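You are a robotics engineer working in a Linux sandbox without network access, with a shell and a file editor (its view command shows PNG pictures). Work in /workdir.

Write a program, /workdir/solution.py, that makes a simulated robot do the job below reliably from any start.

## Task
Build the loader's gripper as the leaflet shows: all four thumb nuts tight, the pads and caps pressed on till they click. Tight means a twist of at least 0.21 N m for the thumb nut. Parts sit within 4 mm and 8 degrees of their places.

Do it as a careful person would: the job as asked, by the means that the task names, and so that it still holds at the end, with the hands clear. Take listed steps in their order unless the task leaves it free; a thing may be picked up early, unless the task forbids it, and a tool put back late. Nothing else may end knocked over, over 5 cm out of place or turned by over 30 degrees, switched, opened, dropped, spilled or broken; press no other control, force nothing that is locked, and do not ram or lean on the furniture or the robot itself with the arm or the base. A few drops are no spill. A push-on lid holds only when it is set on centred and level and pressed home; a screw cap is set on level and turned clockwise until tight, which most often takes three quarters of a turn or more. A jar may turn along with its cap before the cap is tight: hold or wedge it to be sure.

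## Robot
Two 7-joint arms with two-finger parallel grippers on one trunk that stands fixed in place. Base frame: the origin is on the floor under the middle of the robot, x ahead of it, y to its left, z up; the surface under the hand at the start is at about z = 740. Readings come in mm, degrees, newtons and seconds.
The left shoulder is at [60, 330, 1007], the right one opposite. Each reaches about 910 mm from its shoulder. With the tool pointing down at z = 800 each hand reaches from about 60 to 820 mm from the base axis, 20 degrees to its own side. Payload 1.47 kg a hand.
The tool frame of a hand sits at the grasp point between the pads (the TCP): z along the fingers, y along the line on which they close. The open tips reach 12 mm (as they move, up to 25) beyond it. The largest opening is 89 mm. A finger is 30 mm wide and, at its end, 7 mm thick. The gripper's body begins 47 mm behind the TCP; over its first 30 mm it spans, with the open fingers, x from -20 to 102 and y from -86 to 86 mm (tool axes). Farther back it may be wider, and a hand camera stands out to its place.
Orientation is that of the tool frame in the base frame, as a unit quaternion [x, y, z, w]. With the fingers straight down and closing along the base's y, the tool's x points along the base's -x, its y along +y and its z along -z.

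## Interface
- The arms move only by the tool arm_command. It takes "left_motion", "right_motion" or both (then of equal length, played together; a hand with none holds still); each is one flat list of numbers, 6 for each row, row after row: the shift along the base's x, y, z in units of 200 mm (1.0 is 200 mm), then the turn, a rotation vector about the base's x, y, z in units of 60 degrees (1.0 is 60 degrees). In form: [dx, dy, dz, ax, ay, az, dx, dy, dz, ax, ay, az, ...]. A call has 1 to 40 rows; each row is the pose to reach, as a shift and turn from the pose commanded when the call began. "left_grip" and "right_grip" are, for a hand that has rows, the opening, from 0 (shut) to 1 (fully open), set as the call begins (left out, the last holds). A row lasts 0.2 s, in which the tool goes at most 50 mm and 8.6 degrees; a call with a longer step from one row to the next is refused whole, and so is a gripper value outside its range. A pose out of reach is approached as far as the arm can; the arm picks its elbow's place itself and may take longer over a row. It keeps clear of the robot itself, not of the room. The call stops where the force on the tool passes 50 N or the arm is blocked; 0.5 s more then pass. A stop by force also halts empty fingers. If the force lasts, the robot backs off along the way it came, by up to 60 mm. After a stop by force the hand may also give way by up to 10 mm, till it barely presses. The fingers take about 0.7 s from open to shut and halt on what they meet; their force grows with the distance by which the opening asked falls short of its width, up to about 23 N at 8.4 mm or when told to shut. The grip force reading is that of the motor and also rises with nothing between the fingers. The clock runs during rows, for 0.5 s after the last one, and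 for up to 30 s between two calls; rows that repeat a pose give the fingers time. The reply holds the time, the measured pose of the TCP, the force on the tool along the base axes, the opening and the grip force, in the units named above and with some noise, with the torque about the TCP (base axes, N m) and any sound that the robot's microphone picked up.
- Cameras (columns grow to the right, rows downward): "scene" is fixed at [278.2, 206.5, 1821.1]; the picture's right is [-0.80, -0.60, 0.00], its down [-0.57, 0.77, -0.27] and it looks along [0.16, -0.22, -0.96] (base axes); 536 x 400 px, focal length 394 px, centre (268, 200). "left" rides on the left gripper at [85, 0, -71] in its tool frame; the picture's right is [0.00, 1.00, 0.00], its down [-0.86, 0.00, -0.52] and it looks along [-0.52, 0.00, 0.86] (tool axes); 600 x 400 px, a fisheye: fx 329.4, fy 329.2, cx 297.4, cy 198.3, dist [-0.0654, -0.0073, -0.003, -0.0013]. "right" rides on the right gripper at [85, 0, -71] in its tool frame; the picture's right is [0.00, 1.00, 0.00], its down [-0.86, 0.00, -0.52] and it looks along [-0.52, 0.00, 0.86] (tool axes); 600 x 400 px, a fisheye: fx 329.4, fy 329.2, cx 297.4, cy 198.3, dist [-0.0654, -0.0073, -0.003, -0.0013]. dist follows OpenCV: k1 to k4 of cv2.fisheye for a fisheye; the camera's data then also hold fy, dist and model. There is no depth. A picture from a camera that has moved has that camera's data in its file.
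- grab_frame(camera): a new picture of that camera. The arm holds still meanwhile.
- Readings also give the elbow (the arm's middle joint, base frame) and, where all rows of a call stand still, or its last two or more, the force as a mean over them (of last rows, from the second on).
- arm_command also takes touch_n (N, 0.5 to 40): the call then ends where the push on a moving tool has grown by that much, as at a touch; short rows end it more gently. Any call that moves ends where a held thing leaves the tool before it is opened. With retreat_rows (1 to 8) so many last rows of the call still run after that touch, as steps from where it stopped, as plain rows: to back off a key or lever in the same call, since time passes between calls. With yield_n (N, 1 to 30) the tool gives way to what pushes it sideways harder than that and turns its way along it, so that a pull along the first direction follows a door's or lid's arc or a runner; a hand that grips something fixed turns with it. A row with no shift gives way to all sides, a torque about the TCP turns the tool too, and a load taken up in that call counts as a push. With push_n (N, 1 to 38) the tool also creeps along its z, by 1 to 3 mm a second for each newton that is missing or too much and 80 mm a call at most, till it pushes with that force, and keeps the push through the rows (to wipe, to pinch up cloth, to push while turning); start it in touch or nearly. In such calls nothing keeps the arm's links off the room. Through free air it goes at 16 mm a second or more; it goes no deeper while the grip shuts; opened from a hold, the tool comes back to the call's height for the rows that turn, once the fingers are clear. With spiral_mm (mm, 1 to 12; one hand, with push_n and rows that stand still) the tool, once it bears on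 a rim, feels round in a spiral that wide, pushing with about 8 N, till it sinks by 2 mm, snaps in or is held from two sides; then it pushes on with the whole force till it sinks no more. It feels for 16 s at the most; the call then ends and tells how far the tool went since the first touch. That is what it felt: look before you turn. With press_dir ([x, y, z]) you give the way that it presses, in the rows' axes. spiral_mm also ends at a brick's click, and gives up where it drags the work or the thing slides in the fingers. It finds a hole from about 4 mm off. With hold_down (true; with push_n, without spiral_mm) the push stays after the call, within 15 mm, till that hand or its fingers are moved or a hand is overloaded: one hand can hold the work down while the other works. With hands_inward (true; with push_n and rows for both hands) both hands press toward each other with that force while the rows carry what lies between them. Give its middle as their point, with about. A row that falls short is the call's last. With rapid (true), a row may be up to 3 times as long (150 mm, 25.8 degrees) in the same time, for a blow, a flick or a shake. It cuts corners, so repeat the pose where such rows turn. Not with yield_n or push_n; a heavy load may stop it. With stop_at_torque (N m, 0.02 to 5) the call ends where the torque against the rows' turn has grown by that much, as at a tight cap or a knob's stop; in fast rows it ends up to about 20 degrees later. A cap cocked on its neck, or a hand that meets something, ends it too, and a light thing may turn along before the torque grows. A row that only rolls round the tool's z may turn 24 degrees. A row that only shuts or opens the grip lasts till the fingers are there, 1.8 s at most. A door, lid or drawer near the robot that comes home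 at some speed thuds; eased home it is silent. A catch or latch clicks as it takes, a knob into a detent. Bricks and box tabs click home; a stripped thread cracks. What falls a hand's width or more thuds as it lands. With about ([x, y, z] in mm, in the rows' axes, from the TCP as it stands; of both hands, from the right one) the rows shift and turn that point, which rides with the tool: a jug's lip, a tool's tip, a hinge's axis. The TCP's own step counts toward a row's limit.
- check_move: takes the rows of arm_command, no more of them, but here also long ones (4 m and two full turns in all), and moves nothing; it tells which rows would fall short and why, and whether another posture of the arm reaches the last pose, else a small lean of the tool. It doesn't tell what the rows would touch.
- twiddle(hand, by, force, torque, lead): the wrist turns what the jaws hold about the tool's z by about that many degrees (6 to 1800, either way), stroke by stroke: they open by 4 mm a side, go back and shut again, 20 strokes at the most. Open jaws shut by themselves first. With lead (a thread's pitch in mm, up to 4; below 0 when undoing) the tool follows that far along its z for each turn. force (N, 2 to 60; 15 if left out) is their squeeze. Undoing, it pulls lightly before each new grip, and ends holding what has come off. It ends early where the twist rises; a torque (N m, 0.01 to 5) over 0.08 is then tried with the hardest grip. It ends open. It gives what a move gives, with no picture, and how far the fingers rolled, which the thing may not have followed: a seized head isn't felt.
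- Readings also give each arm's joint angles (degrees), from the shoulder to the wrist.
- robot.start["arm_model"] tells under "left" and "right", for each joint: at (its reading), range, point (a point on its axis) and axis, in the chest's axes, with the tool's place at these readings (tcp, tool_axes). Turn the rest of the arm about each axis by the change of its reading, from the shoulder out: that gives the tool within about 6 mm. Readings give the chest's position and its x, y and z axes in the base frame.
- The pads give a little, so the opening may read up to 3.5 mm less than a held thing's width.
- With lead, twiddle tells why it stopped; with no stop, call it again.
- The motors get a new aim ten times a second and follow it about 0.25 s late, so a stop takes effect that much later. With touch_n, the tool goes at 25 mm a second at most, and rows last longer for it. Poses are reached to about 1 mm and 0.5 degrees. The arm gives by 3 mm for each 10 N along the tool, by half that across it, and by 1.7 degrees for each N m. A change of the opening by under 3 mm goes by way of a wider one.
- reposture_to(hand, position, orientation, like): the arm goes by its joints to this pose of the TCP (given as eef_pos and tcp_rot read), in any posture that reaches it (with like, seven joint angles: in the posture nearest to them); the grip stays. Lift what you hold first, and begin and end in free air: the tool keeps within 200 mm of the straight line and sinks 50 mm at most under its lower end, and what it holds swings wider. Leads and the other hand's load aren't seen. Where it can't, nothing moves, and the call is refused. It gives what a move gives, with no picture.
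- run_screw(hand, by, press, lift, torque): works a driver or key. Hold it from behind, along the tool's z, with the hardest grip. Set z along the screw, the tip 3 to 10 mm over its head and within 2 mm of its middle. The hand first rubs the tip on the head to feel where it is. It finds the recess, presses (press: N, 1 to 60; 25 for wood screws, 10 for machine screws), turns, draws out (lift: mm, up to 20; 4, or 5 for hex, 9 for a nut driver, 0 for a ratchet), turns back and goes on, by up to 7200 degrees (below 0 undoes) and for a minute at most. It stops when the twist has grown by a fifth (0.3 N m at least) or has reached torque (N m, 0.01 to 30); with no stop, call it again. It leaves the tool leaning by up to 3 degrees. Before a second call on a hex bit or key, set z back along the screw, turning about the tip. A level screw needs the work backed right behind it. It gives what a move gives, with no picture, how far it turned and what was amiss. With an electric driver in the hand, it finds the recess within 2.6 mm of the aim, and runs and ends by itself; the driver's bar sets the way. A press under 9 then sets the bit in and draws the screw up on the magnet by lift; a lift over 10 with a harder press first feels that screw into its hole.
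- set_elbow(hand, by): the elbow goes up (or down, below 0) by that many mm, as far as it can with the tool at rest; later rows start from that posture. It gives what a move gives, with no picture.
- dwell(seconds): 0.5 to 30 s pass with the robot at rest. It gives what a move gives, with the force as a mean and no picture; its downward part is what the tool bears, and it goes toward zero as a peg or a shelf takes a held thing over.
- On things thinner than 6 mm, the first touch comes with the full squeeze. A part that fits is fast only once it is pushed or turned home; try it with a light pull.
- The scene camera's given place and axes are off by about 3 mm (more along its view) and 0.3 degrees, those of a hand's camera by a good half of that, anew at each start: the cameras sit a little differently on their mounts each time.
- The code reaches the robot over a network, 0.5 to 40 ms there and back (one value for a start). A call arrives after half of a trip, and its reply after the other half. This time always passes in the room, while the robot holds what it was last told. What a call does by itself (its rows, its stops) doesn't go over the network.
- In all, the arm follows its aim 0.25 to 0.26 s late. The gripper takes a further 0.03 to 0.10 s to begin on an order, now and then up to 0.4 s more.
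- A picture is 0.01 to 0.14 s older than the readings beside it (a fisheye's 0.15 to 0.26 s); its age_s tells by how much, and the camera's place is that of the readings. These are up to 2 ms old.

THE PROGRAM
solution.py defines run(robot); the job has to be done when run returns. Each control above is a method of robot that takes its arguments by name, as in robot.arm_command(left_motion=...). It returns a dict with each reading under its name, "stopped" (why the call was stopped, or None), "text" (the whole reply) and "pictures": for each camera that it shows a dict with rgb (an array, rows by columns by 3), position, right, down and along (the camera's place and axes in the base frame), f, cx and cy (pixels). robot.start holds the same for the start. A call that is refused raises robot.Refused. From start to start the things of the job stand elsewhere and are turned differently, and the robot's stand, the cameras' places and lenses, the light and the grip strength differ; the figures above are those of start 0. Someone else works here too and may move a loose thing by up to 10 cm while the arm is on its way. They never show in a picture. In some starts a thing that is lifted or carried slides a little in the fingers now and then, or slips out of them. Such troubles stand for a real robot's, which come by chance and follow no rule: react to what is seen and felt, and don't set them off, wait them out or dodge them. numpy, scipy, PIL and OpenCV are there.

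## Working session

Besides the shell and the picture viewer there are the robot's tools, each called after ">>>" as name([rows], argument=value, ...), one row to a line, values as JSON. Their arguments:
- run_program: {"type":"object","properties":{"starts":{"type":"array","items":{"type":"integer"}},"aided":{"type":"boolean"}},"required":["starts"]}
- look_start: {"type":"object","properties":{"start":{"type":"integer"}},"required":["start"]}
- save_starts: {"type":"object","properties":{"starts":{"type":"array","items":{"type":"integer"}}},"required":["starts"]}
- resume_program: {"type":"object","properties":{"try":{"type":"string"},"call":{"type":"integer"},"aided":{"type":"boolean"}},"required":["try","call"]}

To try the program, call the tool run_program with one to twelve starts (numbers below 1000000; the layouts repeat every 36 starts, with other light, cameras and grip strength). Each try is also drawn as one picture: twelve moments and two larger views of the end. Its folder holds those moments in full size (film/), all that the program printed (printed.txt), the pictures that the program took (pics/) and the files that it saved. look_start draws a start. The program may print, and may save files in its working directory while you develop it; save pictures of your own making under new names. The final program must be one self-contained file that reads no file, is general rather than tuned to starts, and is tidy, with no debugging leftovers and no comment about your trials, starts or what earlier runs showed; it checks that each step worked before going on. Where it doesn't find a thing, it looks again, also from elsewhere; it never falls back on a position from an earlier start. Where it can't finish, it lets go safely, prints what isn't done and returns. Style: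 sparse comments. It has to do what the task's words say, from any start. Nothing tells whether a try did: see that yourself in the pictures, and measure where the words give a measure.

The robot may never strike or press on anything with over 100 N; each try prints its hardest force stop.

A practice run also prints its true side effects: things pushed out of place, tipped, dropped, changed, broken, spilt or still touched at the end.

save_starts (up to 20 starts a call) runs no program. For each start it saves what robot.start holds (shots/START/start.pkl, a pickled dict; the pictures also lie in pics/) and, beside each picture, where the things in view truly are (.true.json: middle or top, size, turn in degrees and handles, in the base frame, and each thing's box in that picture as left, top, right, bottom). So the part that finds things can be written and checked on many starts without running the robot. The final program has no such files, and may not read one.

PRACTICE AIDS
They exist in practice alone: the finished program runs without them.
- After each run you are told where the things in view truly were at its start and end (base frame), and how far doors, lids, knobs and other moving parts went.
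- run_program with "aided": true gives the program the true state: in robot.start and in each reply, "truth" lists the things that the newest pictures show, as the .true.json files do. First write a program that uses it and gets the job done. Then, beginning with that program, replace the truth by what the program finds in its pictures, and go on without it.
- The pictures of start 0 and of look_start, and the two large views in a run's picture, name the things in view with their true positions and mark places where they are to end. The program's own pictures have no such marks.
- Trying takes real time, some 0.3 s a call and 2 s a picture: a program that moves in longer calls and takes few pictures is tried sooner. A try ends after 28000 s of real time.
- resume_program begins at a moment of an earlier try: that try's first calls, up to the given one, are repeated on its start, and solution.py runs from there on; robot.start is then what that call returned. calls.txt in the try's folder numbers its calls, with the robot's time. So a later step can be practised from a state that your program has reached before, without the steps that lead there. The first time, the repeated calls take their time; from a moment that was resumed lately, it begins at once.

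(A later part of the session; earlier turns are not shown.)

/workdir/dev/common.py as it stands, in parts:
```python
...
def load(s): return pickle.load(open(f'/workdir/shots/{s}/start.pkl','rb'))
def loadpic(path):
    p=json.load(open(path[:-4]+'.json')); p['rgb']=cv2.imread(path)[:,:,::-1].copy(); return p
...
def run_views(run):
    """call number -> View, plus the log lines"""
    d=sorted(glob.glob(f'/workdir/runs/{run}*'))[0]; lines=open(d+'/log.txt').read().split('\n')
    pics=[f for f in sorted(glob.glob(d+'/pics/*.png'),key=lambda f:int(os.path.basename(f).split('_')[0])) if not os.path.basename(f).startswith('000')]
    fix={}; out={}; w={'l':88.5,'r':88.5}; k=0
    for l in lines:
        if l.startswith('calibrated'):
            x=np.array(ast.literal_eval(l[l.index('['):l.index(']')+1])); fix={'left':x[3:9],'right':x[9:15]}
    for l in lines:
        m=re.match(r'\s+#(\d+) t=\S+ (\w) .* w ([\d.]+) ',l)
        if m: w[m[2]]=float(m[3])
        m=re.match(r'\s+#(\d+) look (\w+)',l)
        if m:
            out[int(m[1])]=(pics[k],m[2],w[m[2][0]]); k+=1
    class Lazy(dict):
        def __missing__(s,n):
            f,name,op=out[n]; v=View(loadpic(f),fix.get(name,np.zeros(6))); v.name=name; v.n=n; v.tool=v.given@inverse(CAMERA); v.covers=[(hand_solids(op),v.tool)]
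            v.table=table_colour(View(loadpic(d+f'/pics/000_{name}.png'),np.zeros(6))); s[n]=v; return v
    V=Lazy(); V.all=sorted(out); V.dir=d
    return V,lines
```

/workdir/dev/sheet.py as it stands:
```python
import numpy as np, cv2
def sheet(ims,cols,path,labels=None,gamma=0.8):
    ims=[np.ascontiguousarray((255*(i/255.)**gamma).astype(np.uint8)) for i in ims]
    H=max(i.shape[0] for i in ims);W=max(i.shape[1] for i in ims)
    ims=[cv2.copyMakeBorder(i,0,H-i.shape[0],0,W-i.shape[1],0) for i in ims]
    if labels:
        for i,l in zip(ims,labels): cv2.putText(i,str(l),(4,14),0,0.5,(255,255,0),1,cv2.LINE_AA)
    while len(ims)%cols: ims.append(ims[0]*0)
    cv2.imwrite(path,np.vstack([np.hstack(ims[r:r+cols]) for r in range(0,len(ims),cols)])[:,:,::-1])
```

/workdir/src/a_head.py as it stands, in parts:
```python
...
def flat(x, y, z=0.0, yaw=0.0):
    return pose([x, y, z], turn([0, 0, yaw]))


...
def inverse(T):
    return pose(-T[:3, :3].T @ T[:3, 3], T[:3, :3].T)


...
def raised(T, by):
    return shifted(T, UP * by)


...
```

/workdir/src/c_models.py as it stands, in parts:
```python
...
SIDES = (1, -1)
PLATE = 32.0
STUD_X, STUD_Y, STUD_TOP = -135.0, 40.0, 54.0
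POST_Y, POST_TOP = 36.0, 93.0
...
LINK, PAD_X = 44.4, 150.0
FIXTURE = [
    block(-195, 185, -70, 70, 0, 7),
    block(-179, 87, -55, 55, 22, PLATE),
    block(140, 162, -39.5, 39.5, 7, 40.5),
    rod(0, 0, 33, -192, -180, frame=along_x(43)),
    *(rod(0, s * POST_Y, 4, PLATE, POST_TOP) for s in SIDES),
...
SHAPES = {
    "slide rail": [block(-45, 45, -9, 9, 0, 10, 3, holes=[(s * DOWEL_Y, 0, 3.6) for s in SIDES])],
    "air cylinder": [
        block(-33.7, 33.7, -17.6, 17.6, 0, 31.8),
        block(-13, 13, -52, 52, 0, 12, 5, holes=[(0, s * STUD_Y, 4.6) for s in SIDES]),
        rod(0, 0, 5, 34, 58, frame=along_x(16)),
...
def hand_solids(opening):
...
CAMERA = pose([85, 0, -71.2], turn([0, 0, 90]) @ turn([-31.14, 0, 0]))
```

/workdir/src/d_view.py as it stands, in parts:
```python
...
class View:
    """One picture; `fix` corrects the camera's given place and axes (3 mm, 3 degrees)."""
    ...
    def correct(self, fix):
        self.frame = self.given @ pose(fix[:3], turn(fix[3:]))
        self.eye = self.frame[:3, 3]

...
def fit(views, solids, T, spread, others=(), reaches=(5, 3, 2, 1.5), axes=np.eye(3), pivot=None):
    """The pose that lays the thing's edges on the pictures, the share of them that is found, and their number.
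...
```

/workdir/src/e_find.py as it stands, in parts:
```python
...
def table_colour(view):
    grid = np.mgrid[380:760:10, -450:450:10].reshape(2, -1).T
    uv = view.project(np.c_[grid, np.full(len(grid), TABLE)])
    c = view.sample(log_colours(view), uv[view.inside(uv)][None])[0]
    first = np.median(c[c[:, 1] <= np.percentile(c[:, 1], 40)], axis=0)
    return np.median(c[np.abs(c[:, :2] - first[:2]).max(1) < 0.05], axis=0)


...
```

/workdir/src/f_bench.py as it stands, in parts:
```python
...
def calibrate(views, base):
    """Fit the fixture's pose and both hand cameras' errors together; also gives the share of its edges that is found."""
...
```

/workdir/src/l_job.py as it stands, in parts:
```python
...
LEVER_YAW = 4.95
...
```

>>> run_program(starts=[10026,10072,10094,10135,10157,10194,10233,10262,10307,10364,10401,10412])

```text
start 10026: the program ran to its end; ended at 1794 s after 697 calls; force stops 0; side effects: none; picture: runs/031_start10026/film.png
truly, at the start (base frame, mm): air cylinder middle [631.0, 409.0, 761.0], turned -117.0 degrees; slide rail middle [562.0, -21.0, 745.0], turned -32.0 degrees; flanged bush middle [765.0, 221.0, 751.0], turned -160.0 degrees; finger lever middle [540.0, 151.0, 755.0], turned 73.0 degrees; toggle link middle [706.0, -330.0, 746.0], turned -99.0 degrees; spacer sleeve middle [503.0, -408.0, 749.0], turned 53.0 degrees; flanged bush middle [828.0, 32.0, 751.0], turned 7.0 degrees; finger lever middle [488.0, -210.0, 755.0], turned -77.0 degrees; toggle link middle [787.0, -169.0, 746.0], turned -47.0 degrees; spacer sleeve middle [573.0, -220.0, 749.0], turned 97.0 degrees; cover plate middle [808.0, -362.0, 745.0], turned 56.0 degrees; jaw pad middle [623.0, -420.0, 751.0], turned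 -133.0 degrees; port cap middle [446.0, 299.0, 753.0], turned -49.0 degrees; jaw pad middle [611.0, -352.0, 751.0], turned 30.0 degrees; port cap middle [463.0, -6.0, 753.0], turned 34.0 degrees; thumb nut middle [583.0, -271.0, 758.0], turned -14.0 degrees
truly, at the end (base frame, mm): air cylinder middle [676.0, 89.0, 793.0], turned -90.0 degrees; slide rail middle [676.0, -99.0, 777.0], turned -90.0 degrees; finger lever middle [645.0, -84.0, 797.0], turned -85.0 degrees; toggle link middle [701.0, 25.0, 800.0], turned -55.0 degrees; finger lever middle [707.0, -84.0, 797.0], turned -94.0 degrees; toggle link middle [650.0, 25.0, 800.0], turned 55.0 degrees; spacer sleeve middle [640.0, -25.0, 803.0], turned 21.0 degrees; cover plate middle [675.0, -11.0, 817.0], turned -90.0 degrees; jaw pad middle [700.0, -174.0, 805.0], turned -78.0 degrees; port cap middle [676.0, 88.0, 817.0], turned -63.0 degrees; jaw pad middle [652.0, -175.0, 805.0], turned 124.0 degrees; port cap middle [676.0, 132.0, 817.0], turned -86.0 degrees; thumb nut middle [715.0, 110.0, 802.0], turned 48.0 degrees; thumb nut middle [639.0, -25.0, 840.0], turned 98.0 degrees; thumb nut middle [635.0, 110.0, 802.0], turned -36.0 degrees; thumb nut middle [711.0, -25.0, 840.0], turned -135.0 degrees
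Fitted, but not seen in place at the end: port cap

start 10072: the program ran to its end; ended at 1723 s after 638 calls; force stops 0; side effects: none; picture: runs/031_start10072/film.png
truly, at the start (base frame, mm): air cylinder middle [784.0, 338.0, 761.0], turned -42.0 degrees; slide rail middle [568.0, 117.0, 745.0], turned -156.0 degrees; flanged bush middle [529.0, 412.0, 751.0], turned 81.0 degrees; finger lever middle [470.0, 231.0, 755.0], turned 81.0 degrees; toggle link middle [666.0, 217.0, 746.0], turned 59.0 degrees; spacer sleeve middle [549.0, 13.0, 749.0], turned 38.0 degrees; flanged bush middle [562.0, 245.0, 751.0], turned -97.0 degrees; finger lever middle [502.0, -85.0, 755.0], turned -91.0 degrees; toggle link middle [632.0, -369.0, 746.0], turned -54.0 degrees; spacer sleeve middle [467.0, -283.0, 749.0], turned 100.0 degrees; cover plate middle [768.0, -269.0, 745.0], turned 21.0 degrees; jaw pad middle [783.0, -375.0, 751.0], turned 96.0 degrees; port cap middle [541.0, 204.0, 753.0], turned -171.0 degrees; jaw pad middle [552.0, -409.0, 751.0], turned 59.0 degrees; port cap middle [680.0, 276.0, 753.0], turned -43.0 degrees; thumb nut middle [592.0, -169.0, 758.0], turned -54.0 degrees
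truly, at the end (base frame, mm): air cylinder middle [675.0, 89.0, 793.0], turned -90.0 degrees; slide rail middle [676.0, -99.0, 777.0], turned -90.0 degrees; finger lever middle [644.0, -85.0, 797.0], turned -86.0 degrees; toggle link middle [702.0, 24.0, 800.0], turned 126.0 degrees; spacer sleeve middle [640.0, -25.0, 803.0], turned 23.0 degrees; finger lever middle [706.0, -84.0, 797.0], turned -96.0 degrees; toggle link middle [651.0, 24.0, 800.0], turned 54.0 degrees; cover plate middle [676.0, -12.0, 817.0], turned -90.0 degrees; jaw pad middle [651.0, -175.0, 805.0], turned 160.0 degrees; port cap middle [675.0, 132.0, 817.0], turned 40.0 degrees; jaw pad middle [697.0, -174.0, 805.0], turned 98.0 degrees; port cap middle [675.0, 88.0, 817.0], turned -58.0 degrees; thumb nut middle [639.0, -25.0, 840.0], turned -81.0 degrees; thumb nut middle [635.0, 110.0, 802.0], turned 100.0 degrees; thumb nut middle [715.0, 110.0, 802.0], turned -125.0 degrees; thumb nut middle [711.0, -25.0, 840.0], turned -41.0 degrees
The gripper is built.

start 10094: the program ran to its end; ended at 1868 s after 706 calls; force stops 0; side effects: none; picture: runs/031_start10094/film.png
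truly, at the start (base frame, mm): air cylinder middle [661.0, 392.0, 761.0], turned -109.0 degrees; slide rail middle [445.0, -122.0, 745.0], turned 5.0 degrees; flanged bush middle [468.0, 34.0, 751.0], turned 32.0 degrees; finger lever middle [645.0, 226.0, 755.0], turned 175.0 degrees; toggle link middle [508.0, -342.0, 746.0], turned -110.0 degrees; spacer sleeve middle [780.0, -218.0, 749.0], turned -94.0 degrees; flanged bush middle [796.0, 211.0, 751.0], turned 148.0 degrees; finger lever middle [485.0, -149.0, 755.0], turned -90.0 degrees; toggle link middle [616.0, -432.0, 746.0], turned -177.0 degrees; spacer sleeve middle [599.0, -491.0, 749.0], turned -23.0 degrees; cover plate middle [801.0, -31.0, 745.0], turned -177.0 degrees; jaw pad middle [469.0, -448.0, 751.0], turned 38.0 degrees; port cap middle [568.0, -92.0, 753.0], turned -123.0 degrees; jaw pad middle [765.0, -287.0, 751.0], turned 85.0 degrees; port cap middle [555.0, 389.0, 753.0], turned -18.0 degrees; thumb nut middle [684.0, -333.0, 758.0], turned 85.0 degrees
truly, at the end (base frame, mm): air cylinder middle [675.0, 89.0, 793.0], turned -90.0 degrees; slide rail middle [676.0, -98.0, 777.0], turned 90.0 degrees; finger lever middle [644.0, -84.0, 797.0], turned -86.0 degrees; toggle link middle [649.0, 25.0, 800.0], turned 55.0 degrees; flanged bush middle [639.0, -25.0, 783.0], turned 114.0 degrees; finger lever middle [706.0, -83.0, 797.0], turned -95.0 degrees; toggle link middle [702.0, 25.0, 800.0], turned 126.0 degrees; cover plate middle [676.0, -10.0, 817.0], turned -90.0 degrees; jaw pad middle [697.0, -173.0, 805.0], turned -57.0 degrees; port cap middle [675.0, 132.0, 817.0], turned -62.0 degrees; jaw pad middle [651.0, -175.0, 805.0], turned 149.0 degrees; port cap middle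 [675.0, 88.0, 817.0], turned -48.0 degrees; thumb nut middle [635.0, 110.0, 802.0], turned 92.0 degrees; thumb nut middle [639.0, -25.0, 840.0], turned 58.0 degrees; thumb nut middle [715.0, 110.0, 802.0], turned -179.0 degrees; thumb nut middle [711.0, -25.0, 840.0], turned 133.0 degrees
The gripper is built.

start 10135: the program ran to its end; ended at 1628 s after 584 calls; force stops 0; side effects: none; picture: runs/031_start10135/film.png
truly, at the start (base frame, mm): air cylinder middle [592.0, 360.0, 761.0], turned -6.0 degrees; slide rail middle [578.0, 521.0, 745.0], turned 16.0 degrees; flanged bush middle [599.0, 260.0, 751.0], turned 174.0 degrees; finger lever middle [429.0, 159.0, 755.0], turned -96.0 degrees; toggle link middle [549.0, -289.0, 746.0], turned -107.0 degrees; spacer sleeve middle [631.0, -431.0, 749.0], turned -142.0 degrees; flanged bush middle [492.0, 306.0, 751.0], turned 55.0 degrees; finger lever middle [506.0, 29.0, 755.0], turned 89.0 degrees; toggle link middle [730.0, 140.0, 746.0], turned 91.0 degrees; spacer sleeve middle [766.0, -222.0, 749.0], turned -7.0 degrees; cover plate middle [886.0, -288.0, 745.0], turned -20.0 degrees; jaw pad middle [707.0, 44.0, 751.0], turned 140.0 degrees; port cap middle [482.0, 206.0, 753.0], turned 66.0 degrees; jaw pad middle [418.0, -232.0, 751.0], turned -73.0 degrees; port cap middle [715.0, 295.0, 753.0], turned 162.0 degrees; thumb nut middle [475.0, -445.0, 758.0], turned 15.0 degrees
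truly, at the end (base frame, mm): air cylinder middle [625.0, 139.0, 793.0], turned -90.0 degrees; slide rail middle [626.0, -50.0, 777.0], turned 90.0 degrees; flanged bush middle [589.0, 25.0, 783.0], turned 137.0 degrees; finger lever middle [656.0, -35.0, 797.0], turned -95.0 degrees; toggle link middle [651.0, 74.0, 800.0], turned -54.0 degrees; spacer sleeve middle [662.0, 25.0, 803.0], turned 172.0 degrees; flanged bush middle [662.0, 25.0, 783.0], turned 108.0 degrees; finger lever middle [594.0, -35.0, 797.0], turned -86.0 degrees; toggle link middle [599.0, 74.0, 800.0], turned 57.0 degrees; spacer sleeve middle [590.0, 25.0, 803.0], turned -172.0 degrees; cover plate middle [626.0, 39.0, 817.0], turned -90.0 degrees; jaw pad middle [601.0, -126.0, 805.0], turned -82.0 degrees; port cap middle [625.0, 182.0, 817.0], turned -69.0 degrees; jaw pad middle [648.0, -125.0, 805.0], turned -79.0 degrees; port cap middle [625.0, 138.0, 817.0], turned 148.0 degrees; thumb nut middle [585.0, 160.0, 802.0], turned 21.0 degrees
The gripper is built.

start 10157: the program ran to its end; ended at 1506 s after 525 calls; force stops 0; side effects: none; picture: runs/031_start10157/film.png
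truly, at the start (base frame, mm): air cylinder middle [676.0, 327.0, 761.0], turned 103.0 degrees; slide rail middle [508.0, -17.0, 745.0], turned 45.0 degrees; flanged bush middle [615.0, 175.0, 751.0], turned 7.0 degrees; finger lever middle [436.0, 62.0, 755.0], turned -90.0 degrees; toggle link middle [542.0, 224.0, 746.0], turned 148.0 degrees; spacer sleeve middle [719.0, -260.0, 749.0], turned -33.0 degrees; flanged bush middle [435.0, 211.0, 751.0], turned -118.0 degrees; finger lever middle [471.0, -262.0, 755.0], turned -110.0 degrees; toggle link middle [463.0, -110.0, 746.0], turned -84.0 degrees; spacer sleeve middle [855.0, -422.0, 749.0], turned -117.0 degrees; cover plate middle [801.0, -265.0, 745.0], turned -1.0 degrees; jaw pad middle [404.0, -115.0, 751.0], turned 14.0 degrees; port cap middle [505.0, 67.0, 753.0], turned -168.0 degrees; jaw pad middle [438.0, -472.0, 751.0], turned 124.0 degrees; port cap middle [468.0, 285.0, 753.0], turned -84.0 degrees; thumb nut middle [623.0, -415.0, 758.0], turned -56.0 degrees
truly, at the end (base frame, mm): air cylinder middle [625.0, 39.0, 793.0], turned -90.0 degrees; slide rail middle [626.0, -149.0, 777.0], turned -90.0 degrees; flanged bush middle [590.0, -75.0, 783.0], turned 142.0 degrees; finger lever middle [595.0, -135.0, 797.0], turned -85.0 degrees; toggle link middle [599.0, -26.0, 800.0], turned -124.0 degrees; finger lever middle [656.0, -134.0, 797.0], turned -95.0 degrees; toggle link middle [651.0, -25.0, 800.0], turned -53.0 degrees; spacer sleeve middle [589.0, -75.0, 803.0], turned -117.0 degrees; cover plate middle [625.0, -61.0, 817.0], turned -90.0 degrees; jaw pad middle [603.0, -225.0, 805.0], turned 64.0 degrees; port cap middle [625.0, 82.0, 817.0], turned -108.0 degrees; jaw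 pad middle [649.0, -224.0, 805.0], turned 28.0 degrees; port cap middle [625.0, 38.0, 817.0], turned -84.0 degrees; thumb nut middle [661.0, -75.0, 840.0], turned -57.0 degrees; thumb nut middle [665.0, 60.0, 802.0], turned 8.0 degrees; thumb nut middle [589.0, -75.0, 840.0], turned -110.0 degrees
The gripper is built.

start 10194: the program ran to its end; ended at 1617 s after 588 calls; force stops 0; side effects: none; picture: runs/031_start10194/film.png
truly, at the start (base frame, mm): air cylinder middle [731.0, 305.0, 761.0], turned 123.0 degrees; slide rail middle [478.0, 41.0, 745.0], turned -169.0 degrees; flanged bush middle [531.0, 447.0, 751.0], turned -93.0 degrees; finger lever middle [463.0, 174.0, 755.0], turned -146.0 degrees; toggle link middle [495.0, -78.0, 746.0], turned -14.0 degrees; spacer sleeve middle [661.0, -307.0, 749.0], turned -134.0 degrees; flanged bush middle [503.0, 298.0, 751.0], turned 124.0 degrees; finger lever middle [426.0, -89.0, 755.0], turned 93.0 degrees; toggle link middle [514.0, -465.0, 746.0], turned -158.0 degrees; spacer sleeve middle [672.0, -258.0, 749.0], turned 48.0 degrees; cover plate middle [817.0, -404.0, 745.0], turned -67.0 degrees; jaw pad middle [775.0, -33.0, 751.0], turned -73.0 degrees; port cap middle [767.0, 148.0, 753.0], turned 137.0 degrees; jaw pad middle [767.0, -248.0, 751.0], turned -154.0 degrees; port cap middle [634.0, 448.0, 753.0], turned 170.0 degrees; thumb nut middle [836.0, -210.0, 758.0], turned 58.0 degrees
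truly, at the end (base frame, mm): air cylinder middle [624.0, 139.0, 793.0], turned -90.0 degrees; slide rail middle [625.0, -49.0, 777.0], turned -90.0 degrees; finger lever middle [655.0, -35.0, 797.0], turned -95.0 degrees; toggle link middle [599.0, 75.0, 800.0], turned 56.0 degrees; flanged bush middle [589.0, 25.0, 783.0], turned 95.0 degrees; finger lever middle [594.0, -35.0, 797.0], turned -85.0 degrees; toggle link middle [651.0, 75.0, 800.0], turned 125.0 degrees; spacer sleeve middle [589.0, 25.0, 803.0], turned -116.0 degrees; cover plate middle [625.0, 39.0, 817.0], turned -90.0 degrees; jaw pad middle [602.0, -125.0, 805.0], turned -114.0 degrees; port cap middle [624.0, 182.0, 817.0], turned -28.0 degrees; jaw pad middle [647.0, -125.0, 805.0], turned -144.0 degrees; port cap middle [624.0, 138.0, 817.0], turned 140.0 degrees; thumb nut middle [589.0, 25.0, 840.0], turned 36.0 degrees; thumb nut middle [585.0, 160.0, 802.0], turned -112.0 degrees; thumb nut middle [665.0, 160.0, 802.0], turned -61.0 degrees
The gripper is built.

start 10233: the program ran to its end; ended at 1633 s after 600 calls; force stops 0; side effects: none; picture: runs/031_start10233/film.png
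truly, at the start (base frame, mm): air cylinder middle [805.0, 194.0, 761.0], turned 8.0 degrees; slide rail middle [519.0, 162.0, 745.0], turned -169.0 degrees; flanged bush middle [508.0, 421.0, 751.0], turned 180.0 degrees; finger lever middle [431.0, 176.0, 755.0], turned 70.0 degrees; toggle link middle [748.0, 52.0, 746.0], turned 26.0 degrees; spacer sleeve middle [674.0, -358.0, 749.0], turned 110.0 degrees; flanged bush middle [641.0, 376.0, 751.0], turned -150.0 degrees; finger lever middle [421.0, -90.0, 755.0], turned -96.0 degrees; toggle link middle [514.0, -135.0, 746.0], turned -102.0 degrees; spacer sleeve middle [535.0, -486.0, 749.0], turned 175.0 degrees; cover plate middle [661.0, -245.0, 745.0], turned 105.0 degrees; jaw pad middle [547.0, -215.0, 751.0], turned 45.0 degrees; port cap middle [760.0, 320.0, 753.0], turned 57.0 degrees; jaw pad middle [487.0, -207.0, 751.0], turned 64.0 degrees; port cap middle [710.0, 150.0, 753.0], turned -173.0 degrees; thumb nut middle [642.0, -413.0, 758.0], turned -138.0 degrees
truly, at the end (base frame, mm): air cylinder middle [626.0, 138.0, 793.0], turned -90.0 degrees; slide rail middle [625.0, -50.0, 777.0], turned -90.0 degrees; finger lever middle [656.0, -35.0, 797.0], turned -95.0 degrees; toggle link middle [600.0, 75.0, 800.0], turned -126.0 degrees; flanged bush middle [589.0, 25.0, 783.0], turned 179.0 degrees; finger lever middle [595.0, -34.0, 797.0], turned -85.0 degrees; toggle link middle [652.0, 74.0, 800.0], turned -55.0 degrees; spacer sleeve middle [589.0, 25.0, 803.0], turned -124.0 degrees; cover plate middle [625.0, 39.0, 817.0], turned -90.0 degrees; jaw pad middle [648.0, -125.0, 805.0], turned 55.0 degrees; port cap middle [626.0, 137.0, 817.0], turned 42.0 degrees; jaw pad middle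 [602.0, -124.0, 805.0], turned 114.0 degrees; port cap middle [626.0, 181.0, 817.0], turned -133.0 degrees; thumb nut middle [665.0, 160.0, 802.0], turned 138.0 degrees; thumb nut middle [661.0, 25.0, 840.0], turned 91.0 degrees; thumb nut middle [585.0, 160.0, 802.0], turned -108.0 degrees
The gripper is built.

start 10262: the program ran to its end; ended at 1549 s after 554 calls; force stops 0; side effects: none; picture: runs/031_start10262/film.png
truly, at the start (base frame, mm): air cylinder middle [529.0, 396.0, 761.0], turned 100.0 degrees; slide rail middle [530.0, -177.0, 745.0], turned 5.0 degrees; flanged bush middle [728.0, 176.0, 751.0], turned 162.0 degrees; finger lever middle [404.0, 124.0, 755.0], turned -88.0 degrees; toggle link middle [760.0, -70.0, 746.0], turned -177.0 degrees; spacer sleeve middle [618.0, -467.0, 749.0], turned -159.0 degrees; flanged bush middle [676.0, 342.0, 751.0], turned 124.0 degrees; finger lever middle [468.0, -191.0, 755.0], turned -102.0 degrees; toggle link middle [549.0, -307.0, 746.0], turned -103.0 degrees; spacer sleeve middle [437.0, -354.0, 749.0], turned -85.0 degrees; cover plate middle [715.0, -395.0, 745.0], turned 59.0 degrees; jaw pad middle [519.0, 21.0, 751.0], turned 57.0 degrees; port cap middle [494.0, 250.0, 753.0], turned -142.0 degrees; jaw pad middle [449.0, -437.0, 751.0], turned 51.0 degrees; port cap middle [773.0, 51.0, 753.0], turned 164.0 degrees; thumb nut middle [395.0, -146.0, 758.0], turned 167.0 degrees
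truly, at the end (base frame, mm): air cylinder middle [625.0, 89.0, 793.0], turned -90.0 degrees; slide rail middle [626.0, -99.0, 777.0], turned 90.0 degrees; flanged bush middle [589.0, -26.0, 783.0], turned 102.0 degrees; finger lever middle [594.0, -85.0, 797.0], turned -86.0 degrees; toggle link middle [600.0, 25.0, 800.0], turned -125.0 degrees; finger lever middle [656.0, -84.0, 797.0], turned -94.0 degrees; toggle link middle [651.0, 26.0, 800.0], turned 125.0 degrees; spacer sleeve middle [589.0, -25.0, 803.0], turned -55.0 degrees; cover plate middle [625.0, -11.0, 817.0], turned -90.0 degrees; jaw pad middle [601.0, -176.0, 805.0], turned -29.0 degrees; port cap middle [625.0, 88.0, 817.0], turned -156.0 degrees; jaw pad middle [649.0, -174.0, 805.0], turned -178.0 degrees; port cap middle [625.0, 132.0, 817.0], turned -122.0 degrees; thumb nut middle [665.0, 110.0, 802.0], turned 173.0 degrees; thumb nut middle [585.0, 110.0, 802.0], turned -177.0 degrees; thumb nut middle [661.0, -25.0, 840.0], turned 150.0 degrees
The gripper is built.

start 10307: the program ran to its end; ended at 1521 s after 535 calls; force stops 0; side effects: none; picture: runs/031_start10307/film.png
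truly, at the start (base frame, mm): air cylinder middle [435.0, 404.0, 761.0], turned 77.0 degrees; slide rail middle [671.0, 292.0, 745.0], turned -96.0 degrees; flanged bush middle [547.0, 252.0, 751.0], turned 61.0 degrees; finger lever middle [391.0, 169.0, 755.0], turned -87.0 degrees; toggle link middle [497.0, -219.0, 746.0], turned -47.0 degrees; spacer sleeve middle [447.0, -45.0, 749.0], turned -28.0 degrees; flanged bush middle [703.0, 226.0, 751.0], turned -154.0 degrees; finger lever middle [399.0, -189.0, 755.0], turned 112.0 degrees; toggle link middle [384.0, -358.0, 746.0], turned -127.0 degrees; spacer sleeve middle [807.0, -333.0, 749.0], turned 143.0 degrees; cover plate middle [552.0, -308.0, 745.0], turned 100.0 degrees; jaw pad middle [707.0, 4.0, 751.0], turned -118.0 degrees; port cap middle [687.0, 155.0, 753.0], turned -173.0 degrees; jaw pad middle [397.0, -528.0, 751.0], turned -157.0 degrees; port cap middle [474.0, 205.0, 753.0], turned -16.0 degrees; thumb nut middle [605.0, -420.0, 758.0], turned -88.0 degrees
truly, at the end (base frame, mm): air cylinder middle [575.0, 89.0, 793.0], turned -90.0 degrees; slide rail middle [576.0, -99.0, 777.0], turned -90.0 degrees; flanged bush middle [611.0, -25.0, 783.0], turned 31.0 degrees; finger lever middle [606.0, -85.0, 797.0], turned -95.0 degrees; toggle link middle [549.0, 26.0, 800.0], turned 53.0 degrees; spacer sleeve middle [611.0, -25.0, 803.0], turned -43.0 degrees; flanged bush middle [539.0, -25.0, 783.0], turned 175.0 degrees; finger lever middle [543.0, -83.0, 797.0], turned -85.0 degrees; toggle link middle [601.0, 25.0, 800.0], turned 125.0 degrees; spacer sleeve middle [539.0, -25.0, 803.0], turned -173.0 degrees; cover plate middle [574.0, -11.0, 817.0], turned -90.0 degrees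; jaw pad middle [598.0, -175.0, 805.0], turned -137.0 degrees; port cap middle [575.0, 132.0, 817.0], turned -128.0 degrees; jaw pad middle [551.0, -173.0, 805.0], turned -62.0 degrees; port cap middle [575.0, 88.0, 817.0], turned 59.0 degrees; thumb nut middle [535.0, 110.0, 802.0], turned -53.0 degrees
The gripper is built.

start 10364: the program ran to its end; ended at 1761 s after 661 calls; force stops 0; side effects: none; picture: runs/031_start10364/film.png
truly, at the start (base frame, mm): air cylinder middle [717.0, 239.0, 761.0], turned 69.0 degrees; slide rail middle [765.0, 18.0, 745.0], turned -21.0 degrees; flanged bush middle [542.0, 245.0, 751.0], turned 62.0 degrees; finger lever middle [499.0, 91.0, 755.0], turned -84.0 degrees; toggle link middle [520.0, -133.0, 746.0], turned -40.0 degrees; spacer sleeve middle [697.0, -392.0, 749.0], turned -62.0 degrees; flanged bush middle [423.0, 193.0, 751.0], turned -179.0 degrees; finger lever middle [459.0, -164.0, 755.0], turned 92.0 degrees; toggle link middle [552.0, -361.0, 746.0], turned 56.0 degrees; spacer sleeve middle [772.0, -361.0, 749.0], turned 146.0 degrees; cover plate middle [744.0, -265.0, 745.0], turned 145.0 degrees; jaw pad middle [884.0, -420.0, 751.0], turned 76.0 degrees; port cap middle [802.0, 95.0, 753.0], turned -145.0 degrees; jaw pad middle [499.0, -468.0, 751.0], turned -158.0 degrees; port cap middle [467.0, 269.0, 753.0], turned -47.0 degrees; thumb nut middle [604.0, -509.0, 758.0], turned -164.0 degrees
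truly, at the end (base frame, mm): air cylinder middle [625.0, 38.0, 793.0], turned -90.0 degrees; slide rail middle [626.0, -149.0, 777.0], turned 90.0 degrees; finger lever middle [594.0, -134.0, 797.0], turned -85.0 degrees; toggle link middle [600.0, -25.0, 800.0], turned 54.0 degrees; flanged bush middle [589.0, -76.0, 783.0], turned 166.0 degrees; finger lever middle [656.0, -135.0, 797.0], turned -95.0 degrees; toggle link middle [650.0, -26.0, 800.0], turned 124.0 degrees; spacer sleeve middle [589.0, -75.0, 803.0], turned -49.0 degrees; cover plate middle [625.0, -61.0, 817.0], turned -90.0 degrees; jaw pad middle [601.0, -224.0, 805.0], turned 156.0 degrees; port cap middle [625.0, 81.0, 817.0], turned 50.0 degrees; jaw pad middle [649.0, -225.0, 805.0], turned 107.0 degrees; port cap middle [625.0, 37.0, 817.0], turned -62.0 degrees; thumb nut middle [585.0, 60.0, 802.0], turned 82.0 degrees; thumb nut middle [665.0, 60.0, 802.0], turned 25.0 degrees; thumb nut middle [589.0, -75.0, 840.0], turned 106.0 degrees
The gripper is built.

start 10401: the program ran to its end; ended at 1687 s after 619 calls; force stops 0; side effects: none; picture: runs/031_start10401/film.png
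truly, at the start (base frame, mm): air cylinder middle [756.0, 366.0, 761.0], turned -37.0 degrees; slide rail middle [462.0, 427.0, 745.0], turned -61.0 degrees; flanged bush middle [546.0, 385.0, 751.0], turned -93.0 degrees; finger lever middle [419.0, 168.0, 755.0], turned -91.0 degrees; toggle link middle [457.0, -80.0, 746.0], turned -37.0 degrees; spacer sleeve middle [740.0, -115.0, 749.0], turned -8.0 degrees; flanged bush middle [495.0, 69.0, 751.0], turned 107.0 degrees; finger lever middle [420.0, -302.0, 755.0], turned -79.0 degrees; toggle link middle [758.0, 23.0, 746.0], turned -90.0 degrees; spacer sleeve middle [603.0, -300.0, 749.0], turned 136.0 degrees; cover plate middle [740.0, -339.0, 745.0], turned 61.0 degrees; jaw pad middle [489.0, -309.0, 751.0], turned 98.0 degrees; port cap middle [593.0, 262.0, 753.0], turned 1.0 degrees; jaw pad middle [624.0, -217.0, 751.0], turned -164.0 degrees; port cap middle [502.0, 265.0, 753.0], turned 85.0 degrees; thumb nut middle [462.0, -142.0, 758.0], turned -1.0 degrees
truly, at the end (base frame, mm): air cylinder middle [625.0, 139.0, 793.0], turned -90.0 degrees; slide rail middle [626.0, -49.0, 777.0], turned -90.0 degrees; finger lever middle [655.0, -34.0, 797.0], turned -95.0 degrees; toggle link middle [651.0, 75.0, 800.0], turned -54.0 degrees; spacer sleeve middle [589.0, 25.0, 803.0], turned -173.0 degrees; flanged bush middle [589.0, 25.0, 783.0], turned 107.0 degrees; finger lever middle [595.0, -34.0, 797.0], turned -85.0 degrees; toggle link middle [600.0, 75.0, 800.0], turned 54.0 degrees; cover plate middle [625.0, 39.0, 817.0], turned -90.0 degrees; jaw pad middle [647.0, -124.0, 805.0], turned 107.0 degrees; port cap middle [625.0, 182.0, 817.0], turned -179.0 degrees; jaw pad middle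 [603.0, -124.0, 805.0], turned -84.0 degrees; port cap middle [625.0, 138.0, 817.0], turned 69.0 degrees; thumb nut middle [661.0, 25.0, 840.0], turned -162.0 degrees; thumb nut middle [585.0, 160.0, 802.0], turned 50.0 degrees; thumb nut middle [589.0, 25.0, 840.0], turned -144.0 degrees
The gripper is built.

start 10412: the program ran to its end; ended at 1603 s after 574 calls; force stops 0; side effects: none; picture: runs/031_start10412/film.png
truly, at the start (base frame, mm): air cylinder middle [456.0, 390.0, 761.0], turned -68.0 degrees; slide rail middle [278.0, 81.0, 745.0], turned -98.0 degrees; flanged bush middle [358.0, 12.0, 751.0], turned -70.0 degrees; finger lever middle [258.0, 226.0, 755.0], turned -82.0 degrees; toggle link middle [604.0, 254.0, 746.0], turned -63.0 degrees; spacer sleeve middle [598.0, 28.0, 749.0], turned 173.0 degrees; flanged bush middle [359.0, 85.0, 751.0], turned 106.0 degrees; finger lever middle [280.0, -63.0, 755.0], turned -96.0 degrees; toggle link middle [355.0, -145.0, 746.0], turned 55.0 degrees; spacer sleeve middle [228.0, -93.0, 749.0], turned -168.0 degrees; cover plate middle [427.0, -254.0, 745.0], turned 90.0 degrees; jaw pad middle [591.0, -335.0, 751.0], turned -98.0 degrees; port cap middle [374.0, 157.0, 753.0], turned 19.0 degrees; jaw pad middle [475.0, -322.0, 751.0], turned 153.0 degrees; port cap middle [333.0, 148.0, 753.0], turned 171.0 degrees; thumb nut middle [274.0, -228.0, 758.0], turned 85.0 degrees
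truly, at the end (base frame, mm): air cylinder middle [475.0, 189.0, 793.0], turned -90.0 degrees; slide rail middle [476.0, 1.0, 777.0], turned -90.0 degrees; finger lever middle [444.0, 16.0, 797.0], turned -85.0 degrees; toggle link middle [502.0, 125.0, 800.0], turned -55.0 degrees; spacer sleeve middle [439.0, 76.0, 803.0], turned -21.0 degrees; finger lever middle [506.0, 15.0, 797.0], turned -95.0 degrees; toggle link middle [449.0, 125.0, 800.0], turned 54.0 degrees; spacer sleeve middle [511.0, 75.0, 803.0], turned -32.0 degrees; cover plate middle [476.0, 89.0, 817.0], turned -90.0 degrees; jaw pad middle [498.0, -75.0, 805.0], turned -13.0 degrees; port cap middle [475.0, 188.0, 817.0], turned -71.0 degrees; jaw pad middle [453.0, -74.0, 805.0], turned -142.0 degrees; port cap middle [476.0, 232.0, 817.0], turned -129.0 degrees; thumb nut middle [511.0, 75.0, 840.0], turned 125.0 degrees; thumb nut middle [435.0, 210.0, 802.0], turned 32.0 degrees; thumb nut middle [515.0, 210.0, 802.0], turned 76.0 degrees
The gripper is built.
```

```bash
cd /workdir; ls runs/031_start10026 runs/031_start10026/film; cat dev/endcheck.py | head -60; cat runs/031_*/printed.txt
```

```text
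runs/031_start10026:
calls.txt
film
film.png
pics
printed.txt
solution.py

runs/031_start10026/film:
00_0s.png
01_48s.png
02_87s.png
03_127s.png
04_178s.png
05_372s.png
06_553s.png
07_765s.png
08_1049s.png
09_1296s.png
10_1570s.png
11_1794s.png
import sys, glob, pickle, os, time
src = ''.join(open(f).read() for f in sorted(glob.glob('/workdir/src/*.py')))
os.makedirs('/tmp/ec', exist_ok=True); os.chdir('/tmp/ec')
exec(src + open('/workdir/dev/devlog.py').read())
for d in sorted(glob.glob('/workdir/runs/02[01]_*')):
    st = pickle.load(open(sorted(glob.glob(d + '/state/*.pkl'))[-1], 'rb'))
    job = restore(None, st); b = job.bench
    print(d[-11:], [round(job.askew(l), 1) for l in b.levers()], [p.kind for s, p in zip(job.steps(), b.fitted) if not job.in_place(s, p)], [round(job.askew(l), 1) for l in b.levers()])
Fitted, but not seen in place at the end: port cap
The gripper is built.
The gripper is built.
The gripper is built.
The gripper is built.
The gripper is built.
The gripper is built.
The gripper is built.
The gripper is built.
The gripper is built.
The gripper is built.
The gripper is built.
```

View /workdir/runs/031_start10026/film.png

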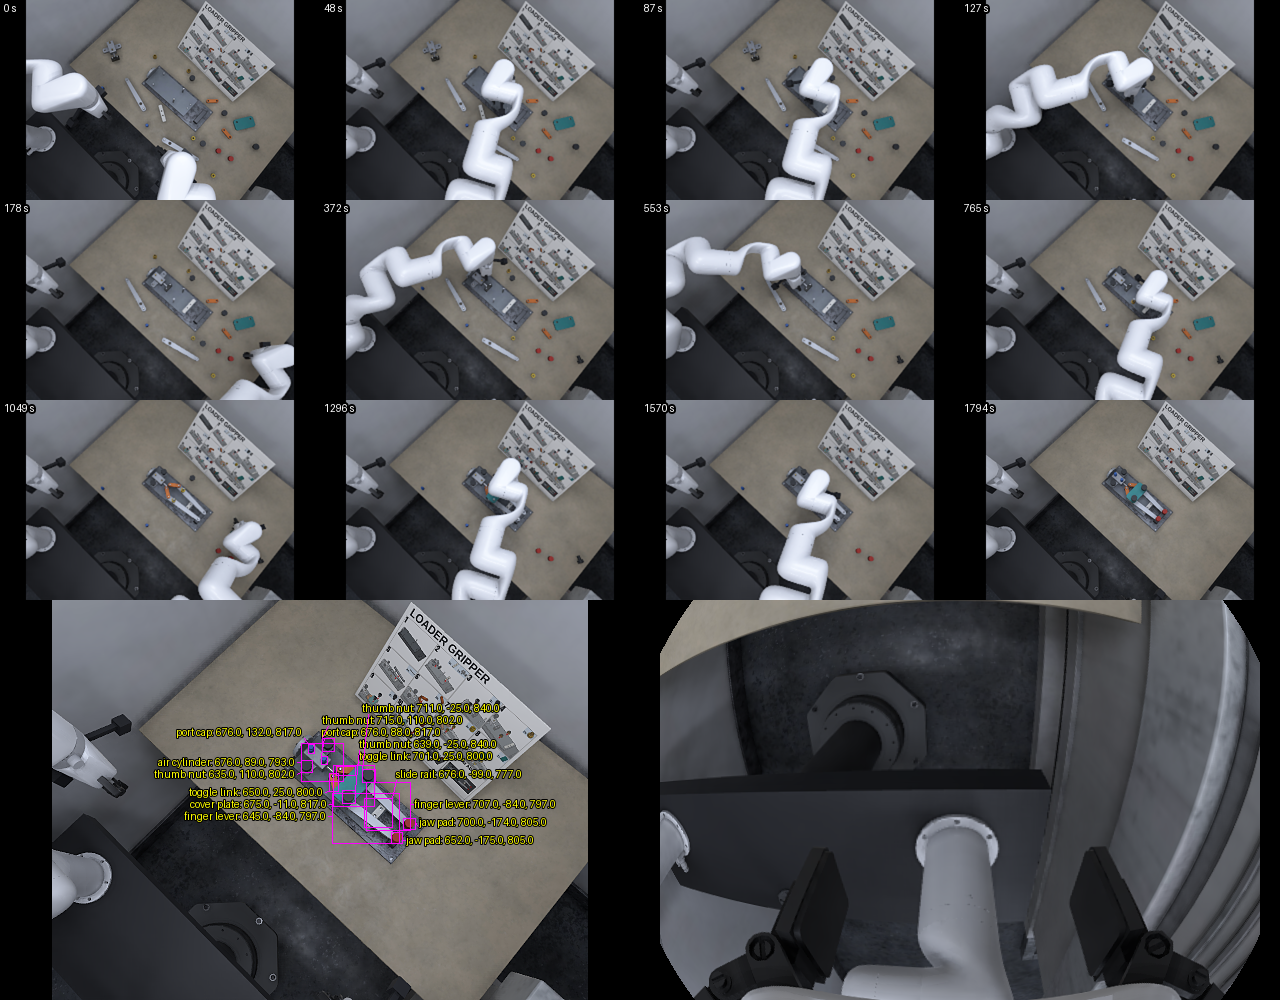

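```bash
cd /workdir/dev; cat ../runs/031_start10026/pics/$(ls ../runs/031_start10026/pics | grep json | sort -n | tail -1) | tr -d ' \n' | cut -c1-600; echo; python3 - <<'E'
from common import *
ims=[]
for d in sorted(glob.glob('/workdir/runs/031_*')):
    pics=sorted(glob.glob(d+'/pics/*.png'),key=lambda f:int(os.path.basename(f).split('_')[0]))
    im=cv2.imread(pics[-2])[:330,60:540]; im=(255*(im/255.)**.75).astype(np.uint8)
    cv2.putText(im,d[-5:],(5,20),0,.7,(0,255,255),2); ims.append(im)
cv2.imwrite('/workdir/v/end031.png',np.vstack([np.hstack(ims[i:i+4]) for i in (0,4,8)]))
E
```

```text
{"position":[586.1,-109.0,989.5],"right":[-0.7063,0.7079,0.0023],"down":[0.6612,0.6586,0.3591],"along":[0.2527,0.2551,-0.9333],"f":329.4,"cx":297.4,"cy":198.3,"fy":329.2,"dist":[-0.0654,-0.0073,-0.003,-0.0013],"model":"fisheye","age_s":0.235}
```

View /workdir/v/end031.png

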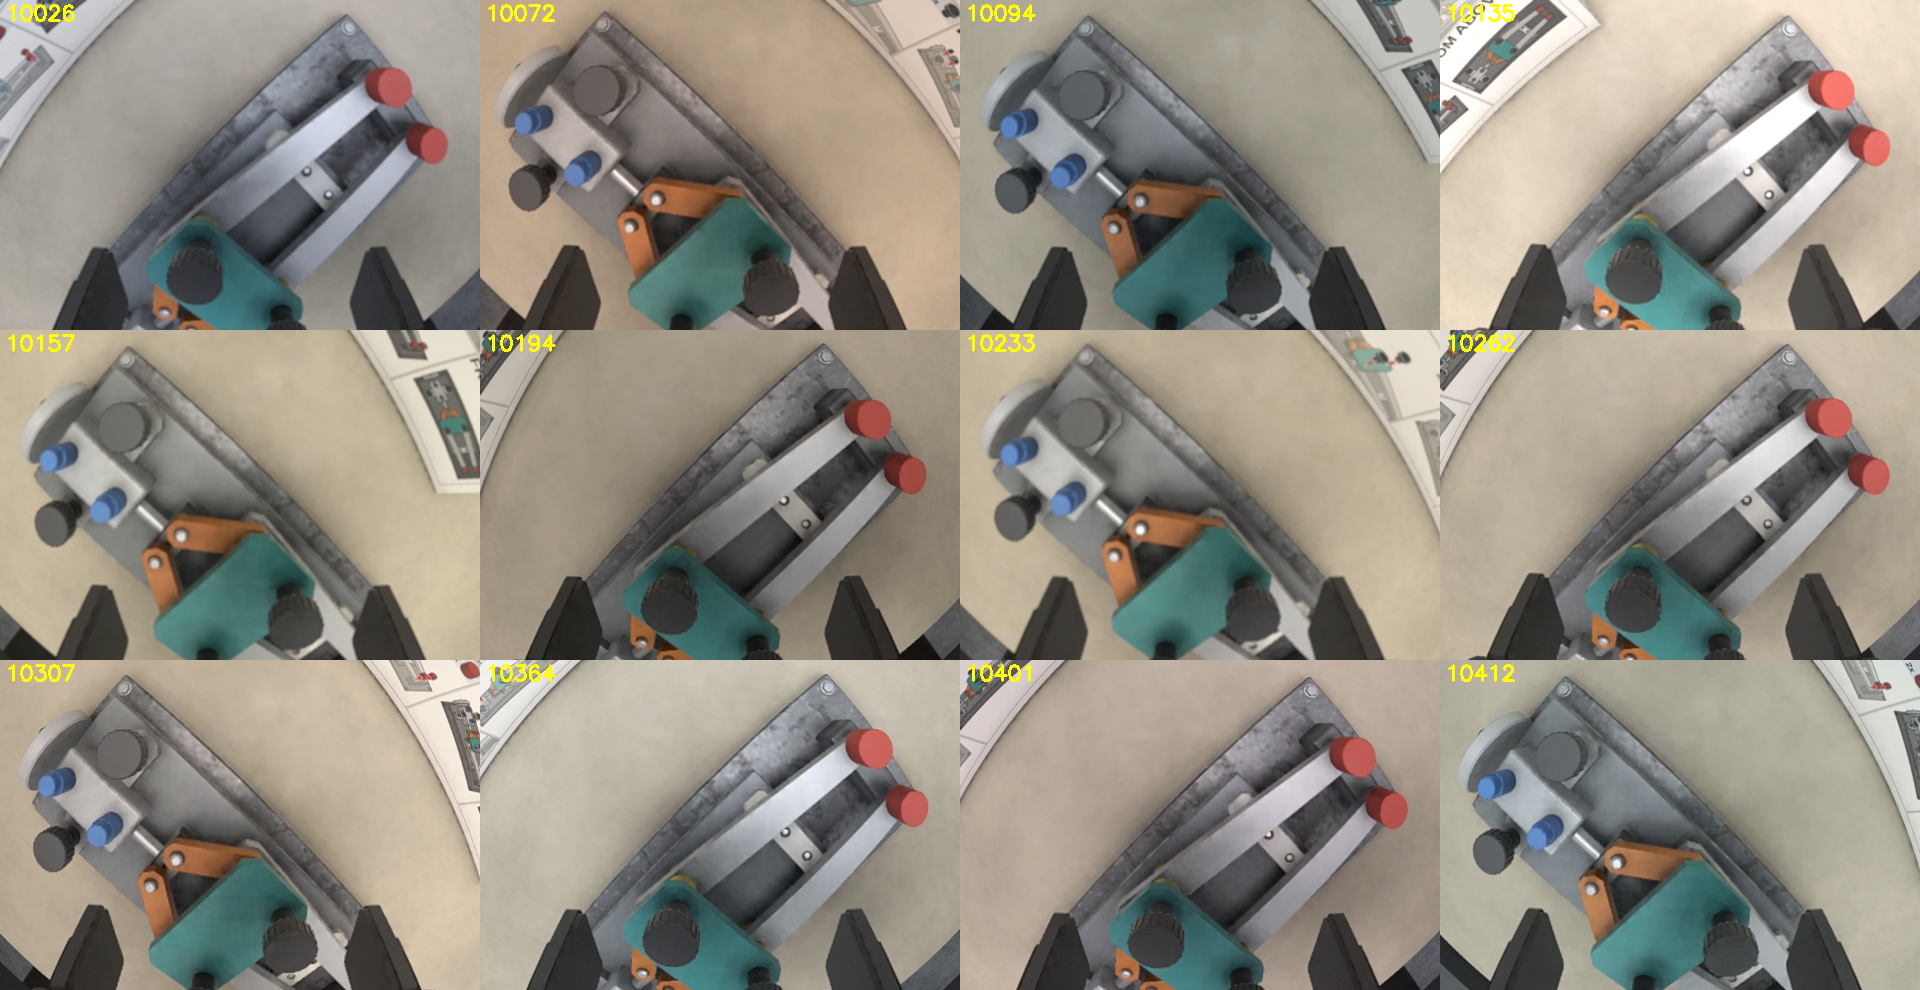

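```bash
cd /workdir/dev; cat > end31.py <<'E'
import sys
from common import *
def last_views(d,n=4):
    pics=sorted(glob.glob(d+'/pics/*.png'),key=lambda f:int(os.path.basename(f).split('_')[0])); out=[]
    for f in pics[-n:]:
        name=f[:-4].split('_')[-1]; v=View(loadpic(f),np.zeros(6)); v.name=name; v.tool=v.given@inverse(CAMERA); v.covers=[(hand_solids(88.5),v.tool)]
        v.table=table_colour(View(loadpic(d+f'/pics/000_{name}.png'),np.zeros(6))); out.append(v)
    return out,pics
if __name__=='__main__':
  for d in sorted(glob.glob('/workdir/runs/'+sys.argv[1]+'*')):
    start=int(d.split('start')[1]); base=pickle.load(open(f'layouts/{start%36}.pkl','rb'))['base']
    V,pics=last_views(d); first=[]
    for f in [f for f in pics if not os.path.basename(f).startswith('000')][:8]:
        name=f[:-4].split('_')[-1]; v=View(loadpic(f),np.zeros(6)); v.name=name; v.tool=v.given@inverse(CAMERA); v.covers=[(hand_solids(88.5),v.tool)]; first.append(v)
    base,fix,sup=calibrate(first,base)
    for v in V: v.correct(fix[v.name])
    P={'cyl':('air cylinder',flat(STUD_X,0,PLATE)),'cover':('cover plate',flat(-14,0,72))}
    for s in SIDES:
        L=flat(0,s*POST_Y,42,-s*LEVER_YAW)
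        P.update({f'lever{s}':('finger lever',L),f'stud{s}':('thumb nut',flat(STUD_X,s*STUD_Y,44)),f'post{s}':('thumb nut',flat(0,s*POST_Y,82)),f'cap{s}':('port cap',flat(STUD_X+s*22,0,PLATE+32)),f'pad{s}':('jaw pad',L@flat(PAD_X,0,12))})
    line=[]
    for k,(kind,T) in sorted(P.items()):
        if kind in('air cylinder','cover plate','finger lever'): continue
        others=[(FIXTURE,base)]+[(SHAPES[a],base@b) for j,(a,b) in P.items() if j!=k]
        hit=max((fit(V,SHAPES[kind],raised(base@T,h),(.7,.7,1,0,0,0),others) for h in (0,3,6)),key=merit); sh=hit.T[:3,3]-(base@T)[:3,3]
        line.append(f'{k} {np.hypot(*sh[:2]):.1f}/{sh[2]:+.1f}/{hit.support:.2f}')
    print(start,f'cal {sup:.2f}',' | '.join(line),flush=True)
E
OMP_NUM_THREADS=1 python3 end31.py 031
```

```text
10026 cal 0.67 cap-1 1.1/+2.1/0.77 | cap1 0.5/+0.3/0.69 | pad-1 0.1/-0.1/0.77 | pad1 1.4/+0.2/0.76 | post-1 0.2/+0.5/0.67 | post1 0.3/+0.6/0.67 | stud-1 0.3/+0.8/0.79 | stud1 0.6/+1.1/0.78
10072 cal 0.71 cap-1 0.1/+0.8/0.84 | cap1 0.2/+0.4/0.80 | pad-1 1.4/+0.2/0.86 | pad1 0.9/+0.0/0.84 | post-1 0.4/+0.3/0.82 | post1 0.2/+0.2/0.81 | stud-1 0.7/-0.3/0.86 | stud1 0.4/-0.1/0.85
10094 cal 0.73 cap-1 0.4/+1.0/0.87 | cap1 0.4/+0.8/0.77 | pad-1 1.1/+0.3/0.75 | pad1 1.3/+0.4/0.73 | post-1 0.2/+0.1/0.81 | post1 0.3/+0.3/0.76 | stud-1 0.5/-0.1/0.84 | stud1 0.3/+0.1/0.82
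10135 cal 0.72 cap-1 0.5/+0.7/0.87 | cap1 0.5/+0.5/0.79 | pad-1 1.3/+0.2/0.80 | pad1 0.6/+0.3/0.65 | post-1 0.2/+0.2/0.82 | post1 0.5/+0.2/0.79 | stud-1 0.3/+0.0/0.85 | stud1 0.2/+0.8/0.80
10157 cal 0.71 cap-1 0.2/+0.8/0.79 | cap1 0.3/+0.8/0.75 | pad-1 1.4/+0.2/0.85 | pad1 0.7/+0.5/0.79 | post-1 0.1/+0.5/0.83 | post1 0.1/+0.7/0.83 | stud-1 0.2/+0.2/0.83 | stud1 0.5/-0.2/0.82
10194 cal 0.71 cap-1 0.6/+0.2/0.77 | cap1 0.6/+0.3/0.77 | pad-1 0.5/+1.2/0.80 | pad1 1.0/+1.0/0.80 | post-1 0.3/+0.6/0.82 | post1 0.4/+0.3/0.75 | stud-1 0.2/-0.2/0.81 | stud1 0.7/-0.4/0.80
10233 cal 0.66 cap-1 0.6/+1.2/0.78 | cap1 0.6/+1.0/0.75 | pad-1 0.7/+0.7/0.80 | pad1 0.4/+0.8/0.75 | post-1 0.2/+0.8/0.77 | post1 0.3/+0.3/0.75 | stud-1 0.3/+0.4/0.82 | stud1 0.3/-0.3/0.78
10262 cal 0.73 cap-1 0.4/+1.3/0.87 | cap1 0.5/+1.0/0.82 | pad-1 1.5/+0.2/0.80 | pad1 1.4/+0.4/0.75 | post-1 0.4/+0.3/0.81 | post1 0.5/+0.3/0.80 | stud-1 0.4/+0.9/0.82 | stud1 0.4/-0.2/0.83
10307 cal 0.73 cap-1 0.6/+1.2/0.86 | cap1 0.6/+1.0/0.83 | pad-1 1.4/+0.1/0.81 | pad1 0.7/+0.4/0.85 | post-1 0.4/+0.3/0.85 | post1 0.3/+0.4/0.82 | stud-1 0.4/-0.0/0.83 | stud1 0.2/+0.1/0.78
10364 cal 0.75 cap-1 0.5/+0.5/0.86 | cap1 0.5/+0.4/0.82 | pad-1 0.7/+0.1/0.77 | pad1 0.8/+0.2/0.77 | post-1 0.2/+0.1/0.80 | post1 0.1/+0.1/0.82 | stud-1 0.0/-0.1/0.79 | stud1 0.5/+0.7/0.84
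10401 cal 0.71 cap-1 0.4/+0.6/0.86 | cap1 0.4/+0.6/0.84 | pad-1 1.9/+0.8/0.79 | pad1 1.8/+0.2/0.74 | post-1 0.3/+0.5/0.86 | post1 0.3/+0.3/0.81 | stud-1 0.3/-0.1/0.89 | stud1 0.2/+0.1/0.81
10412 cal 0.73 cap-1 0.9/+0.9/0.88 | cap1 0.9/+0.9/0.81 | pad-1 1.3/+0.7/0.78 | pad1 0.7/+0.3/0.82 | post-1 0.3/+0.3/0.84 | post1 0.4/+0.3/0.84 | stud-1 0.4/+0.2/0.86 | stud1 0.5/-0.1/0.83
```

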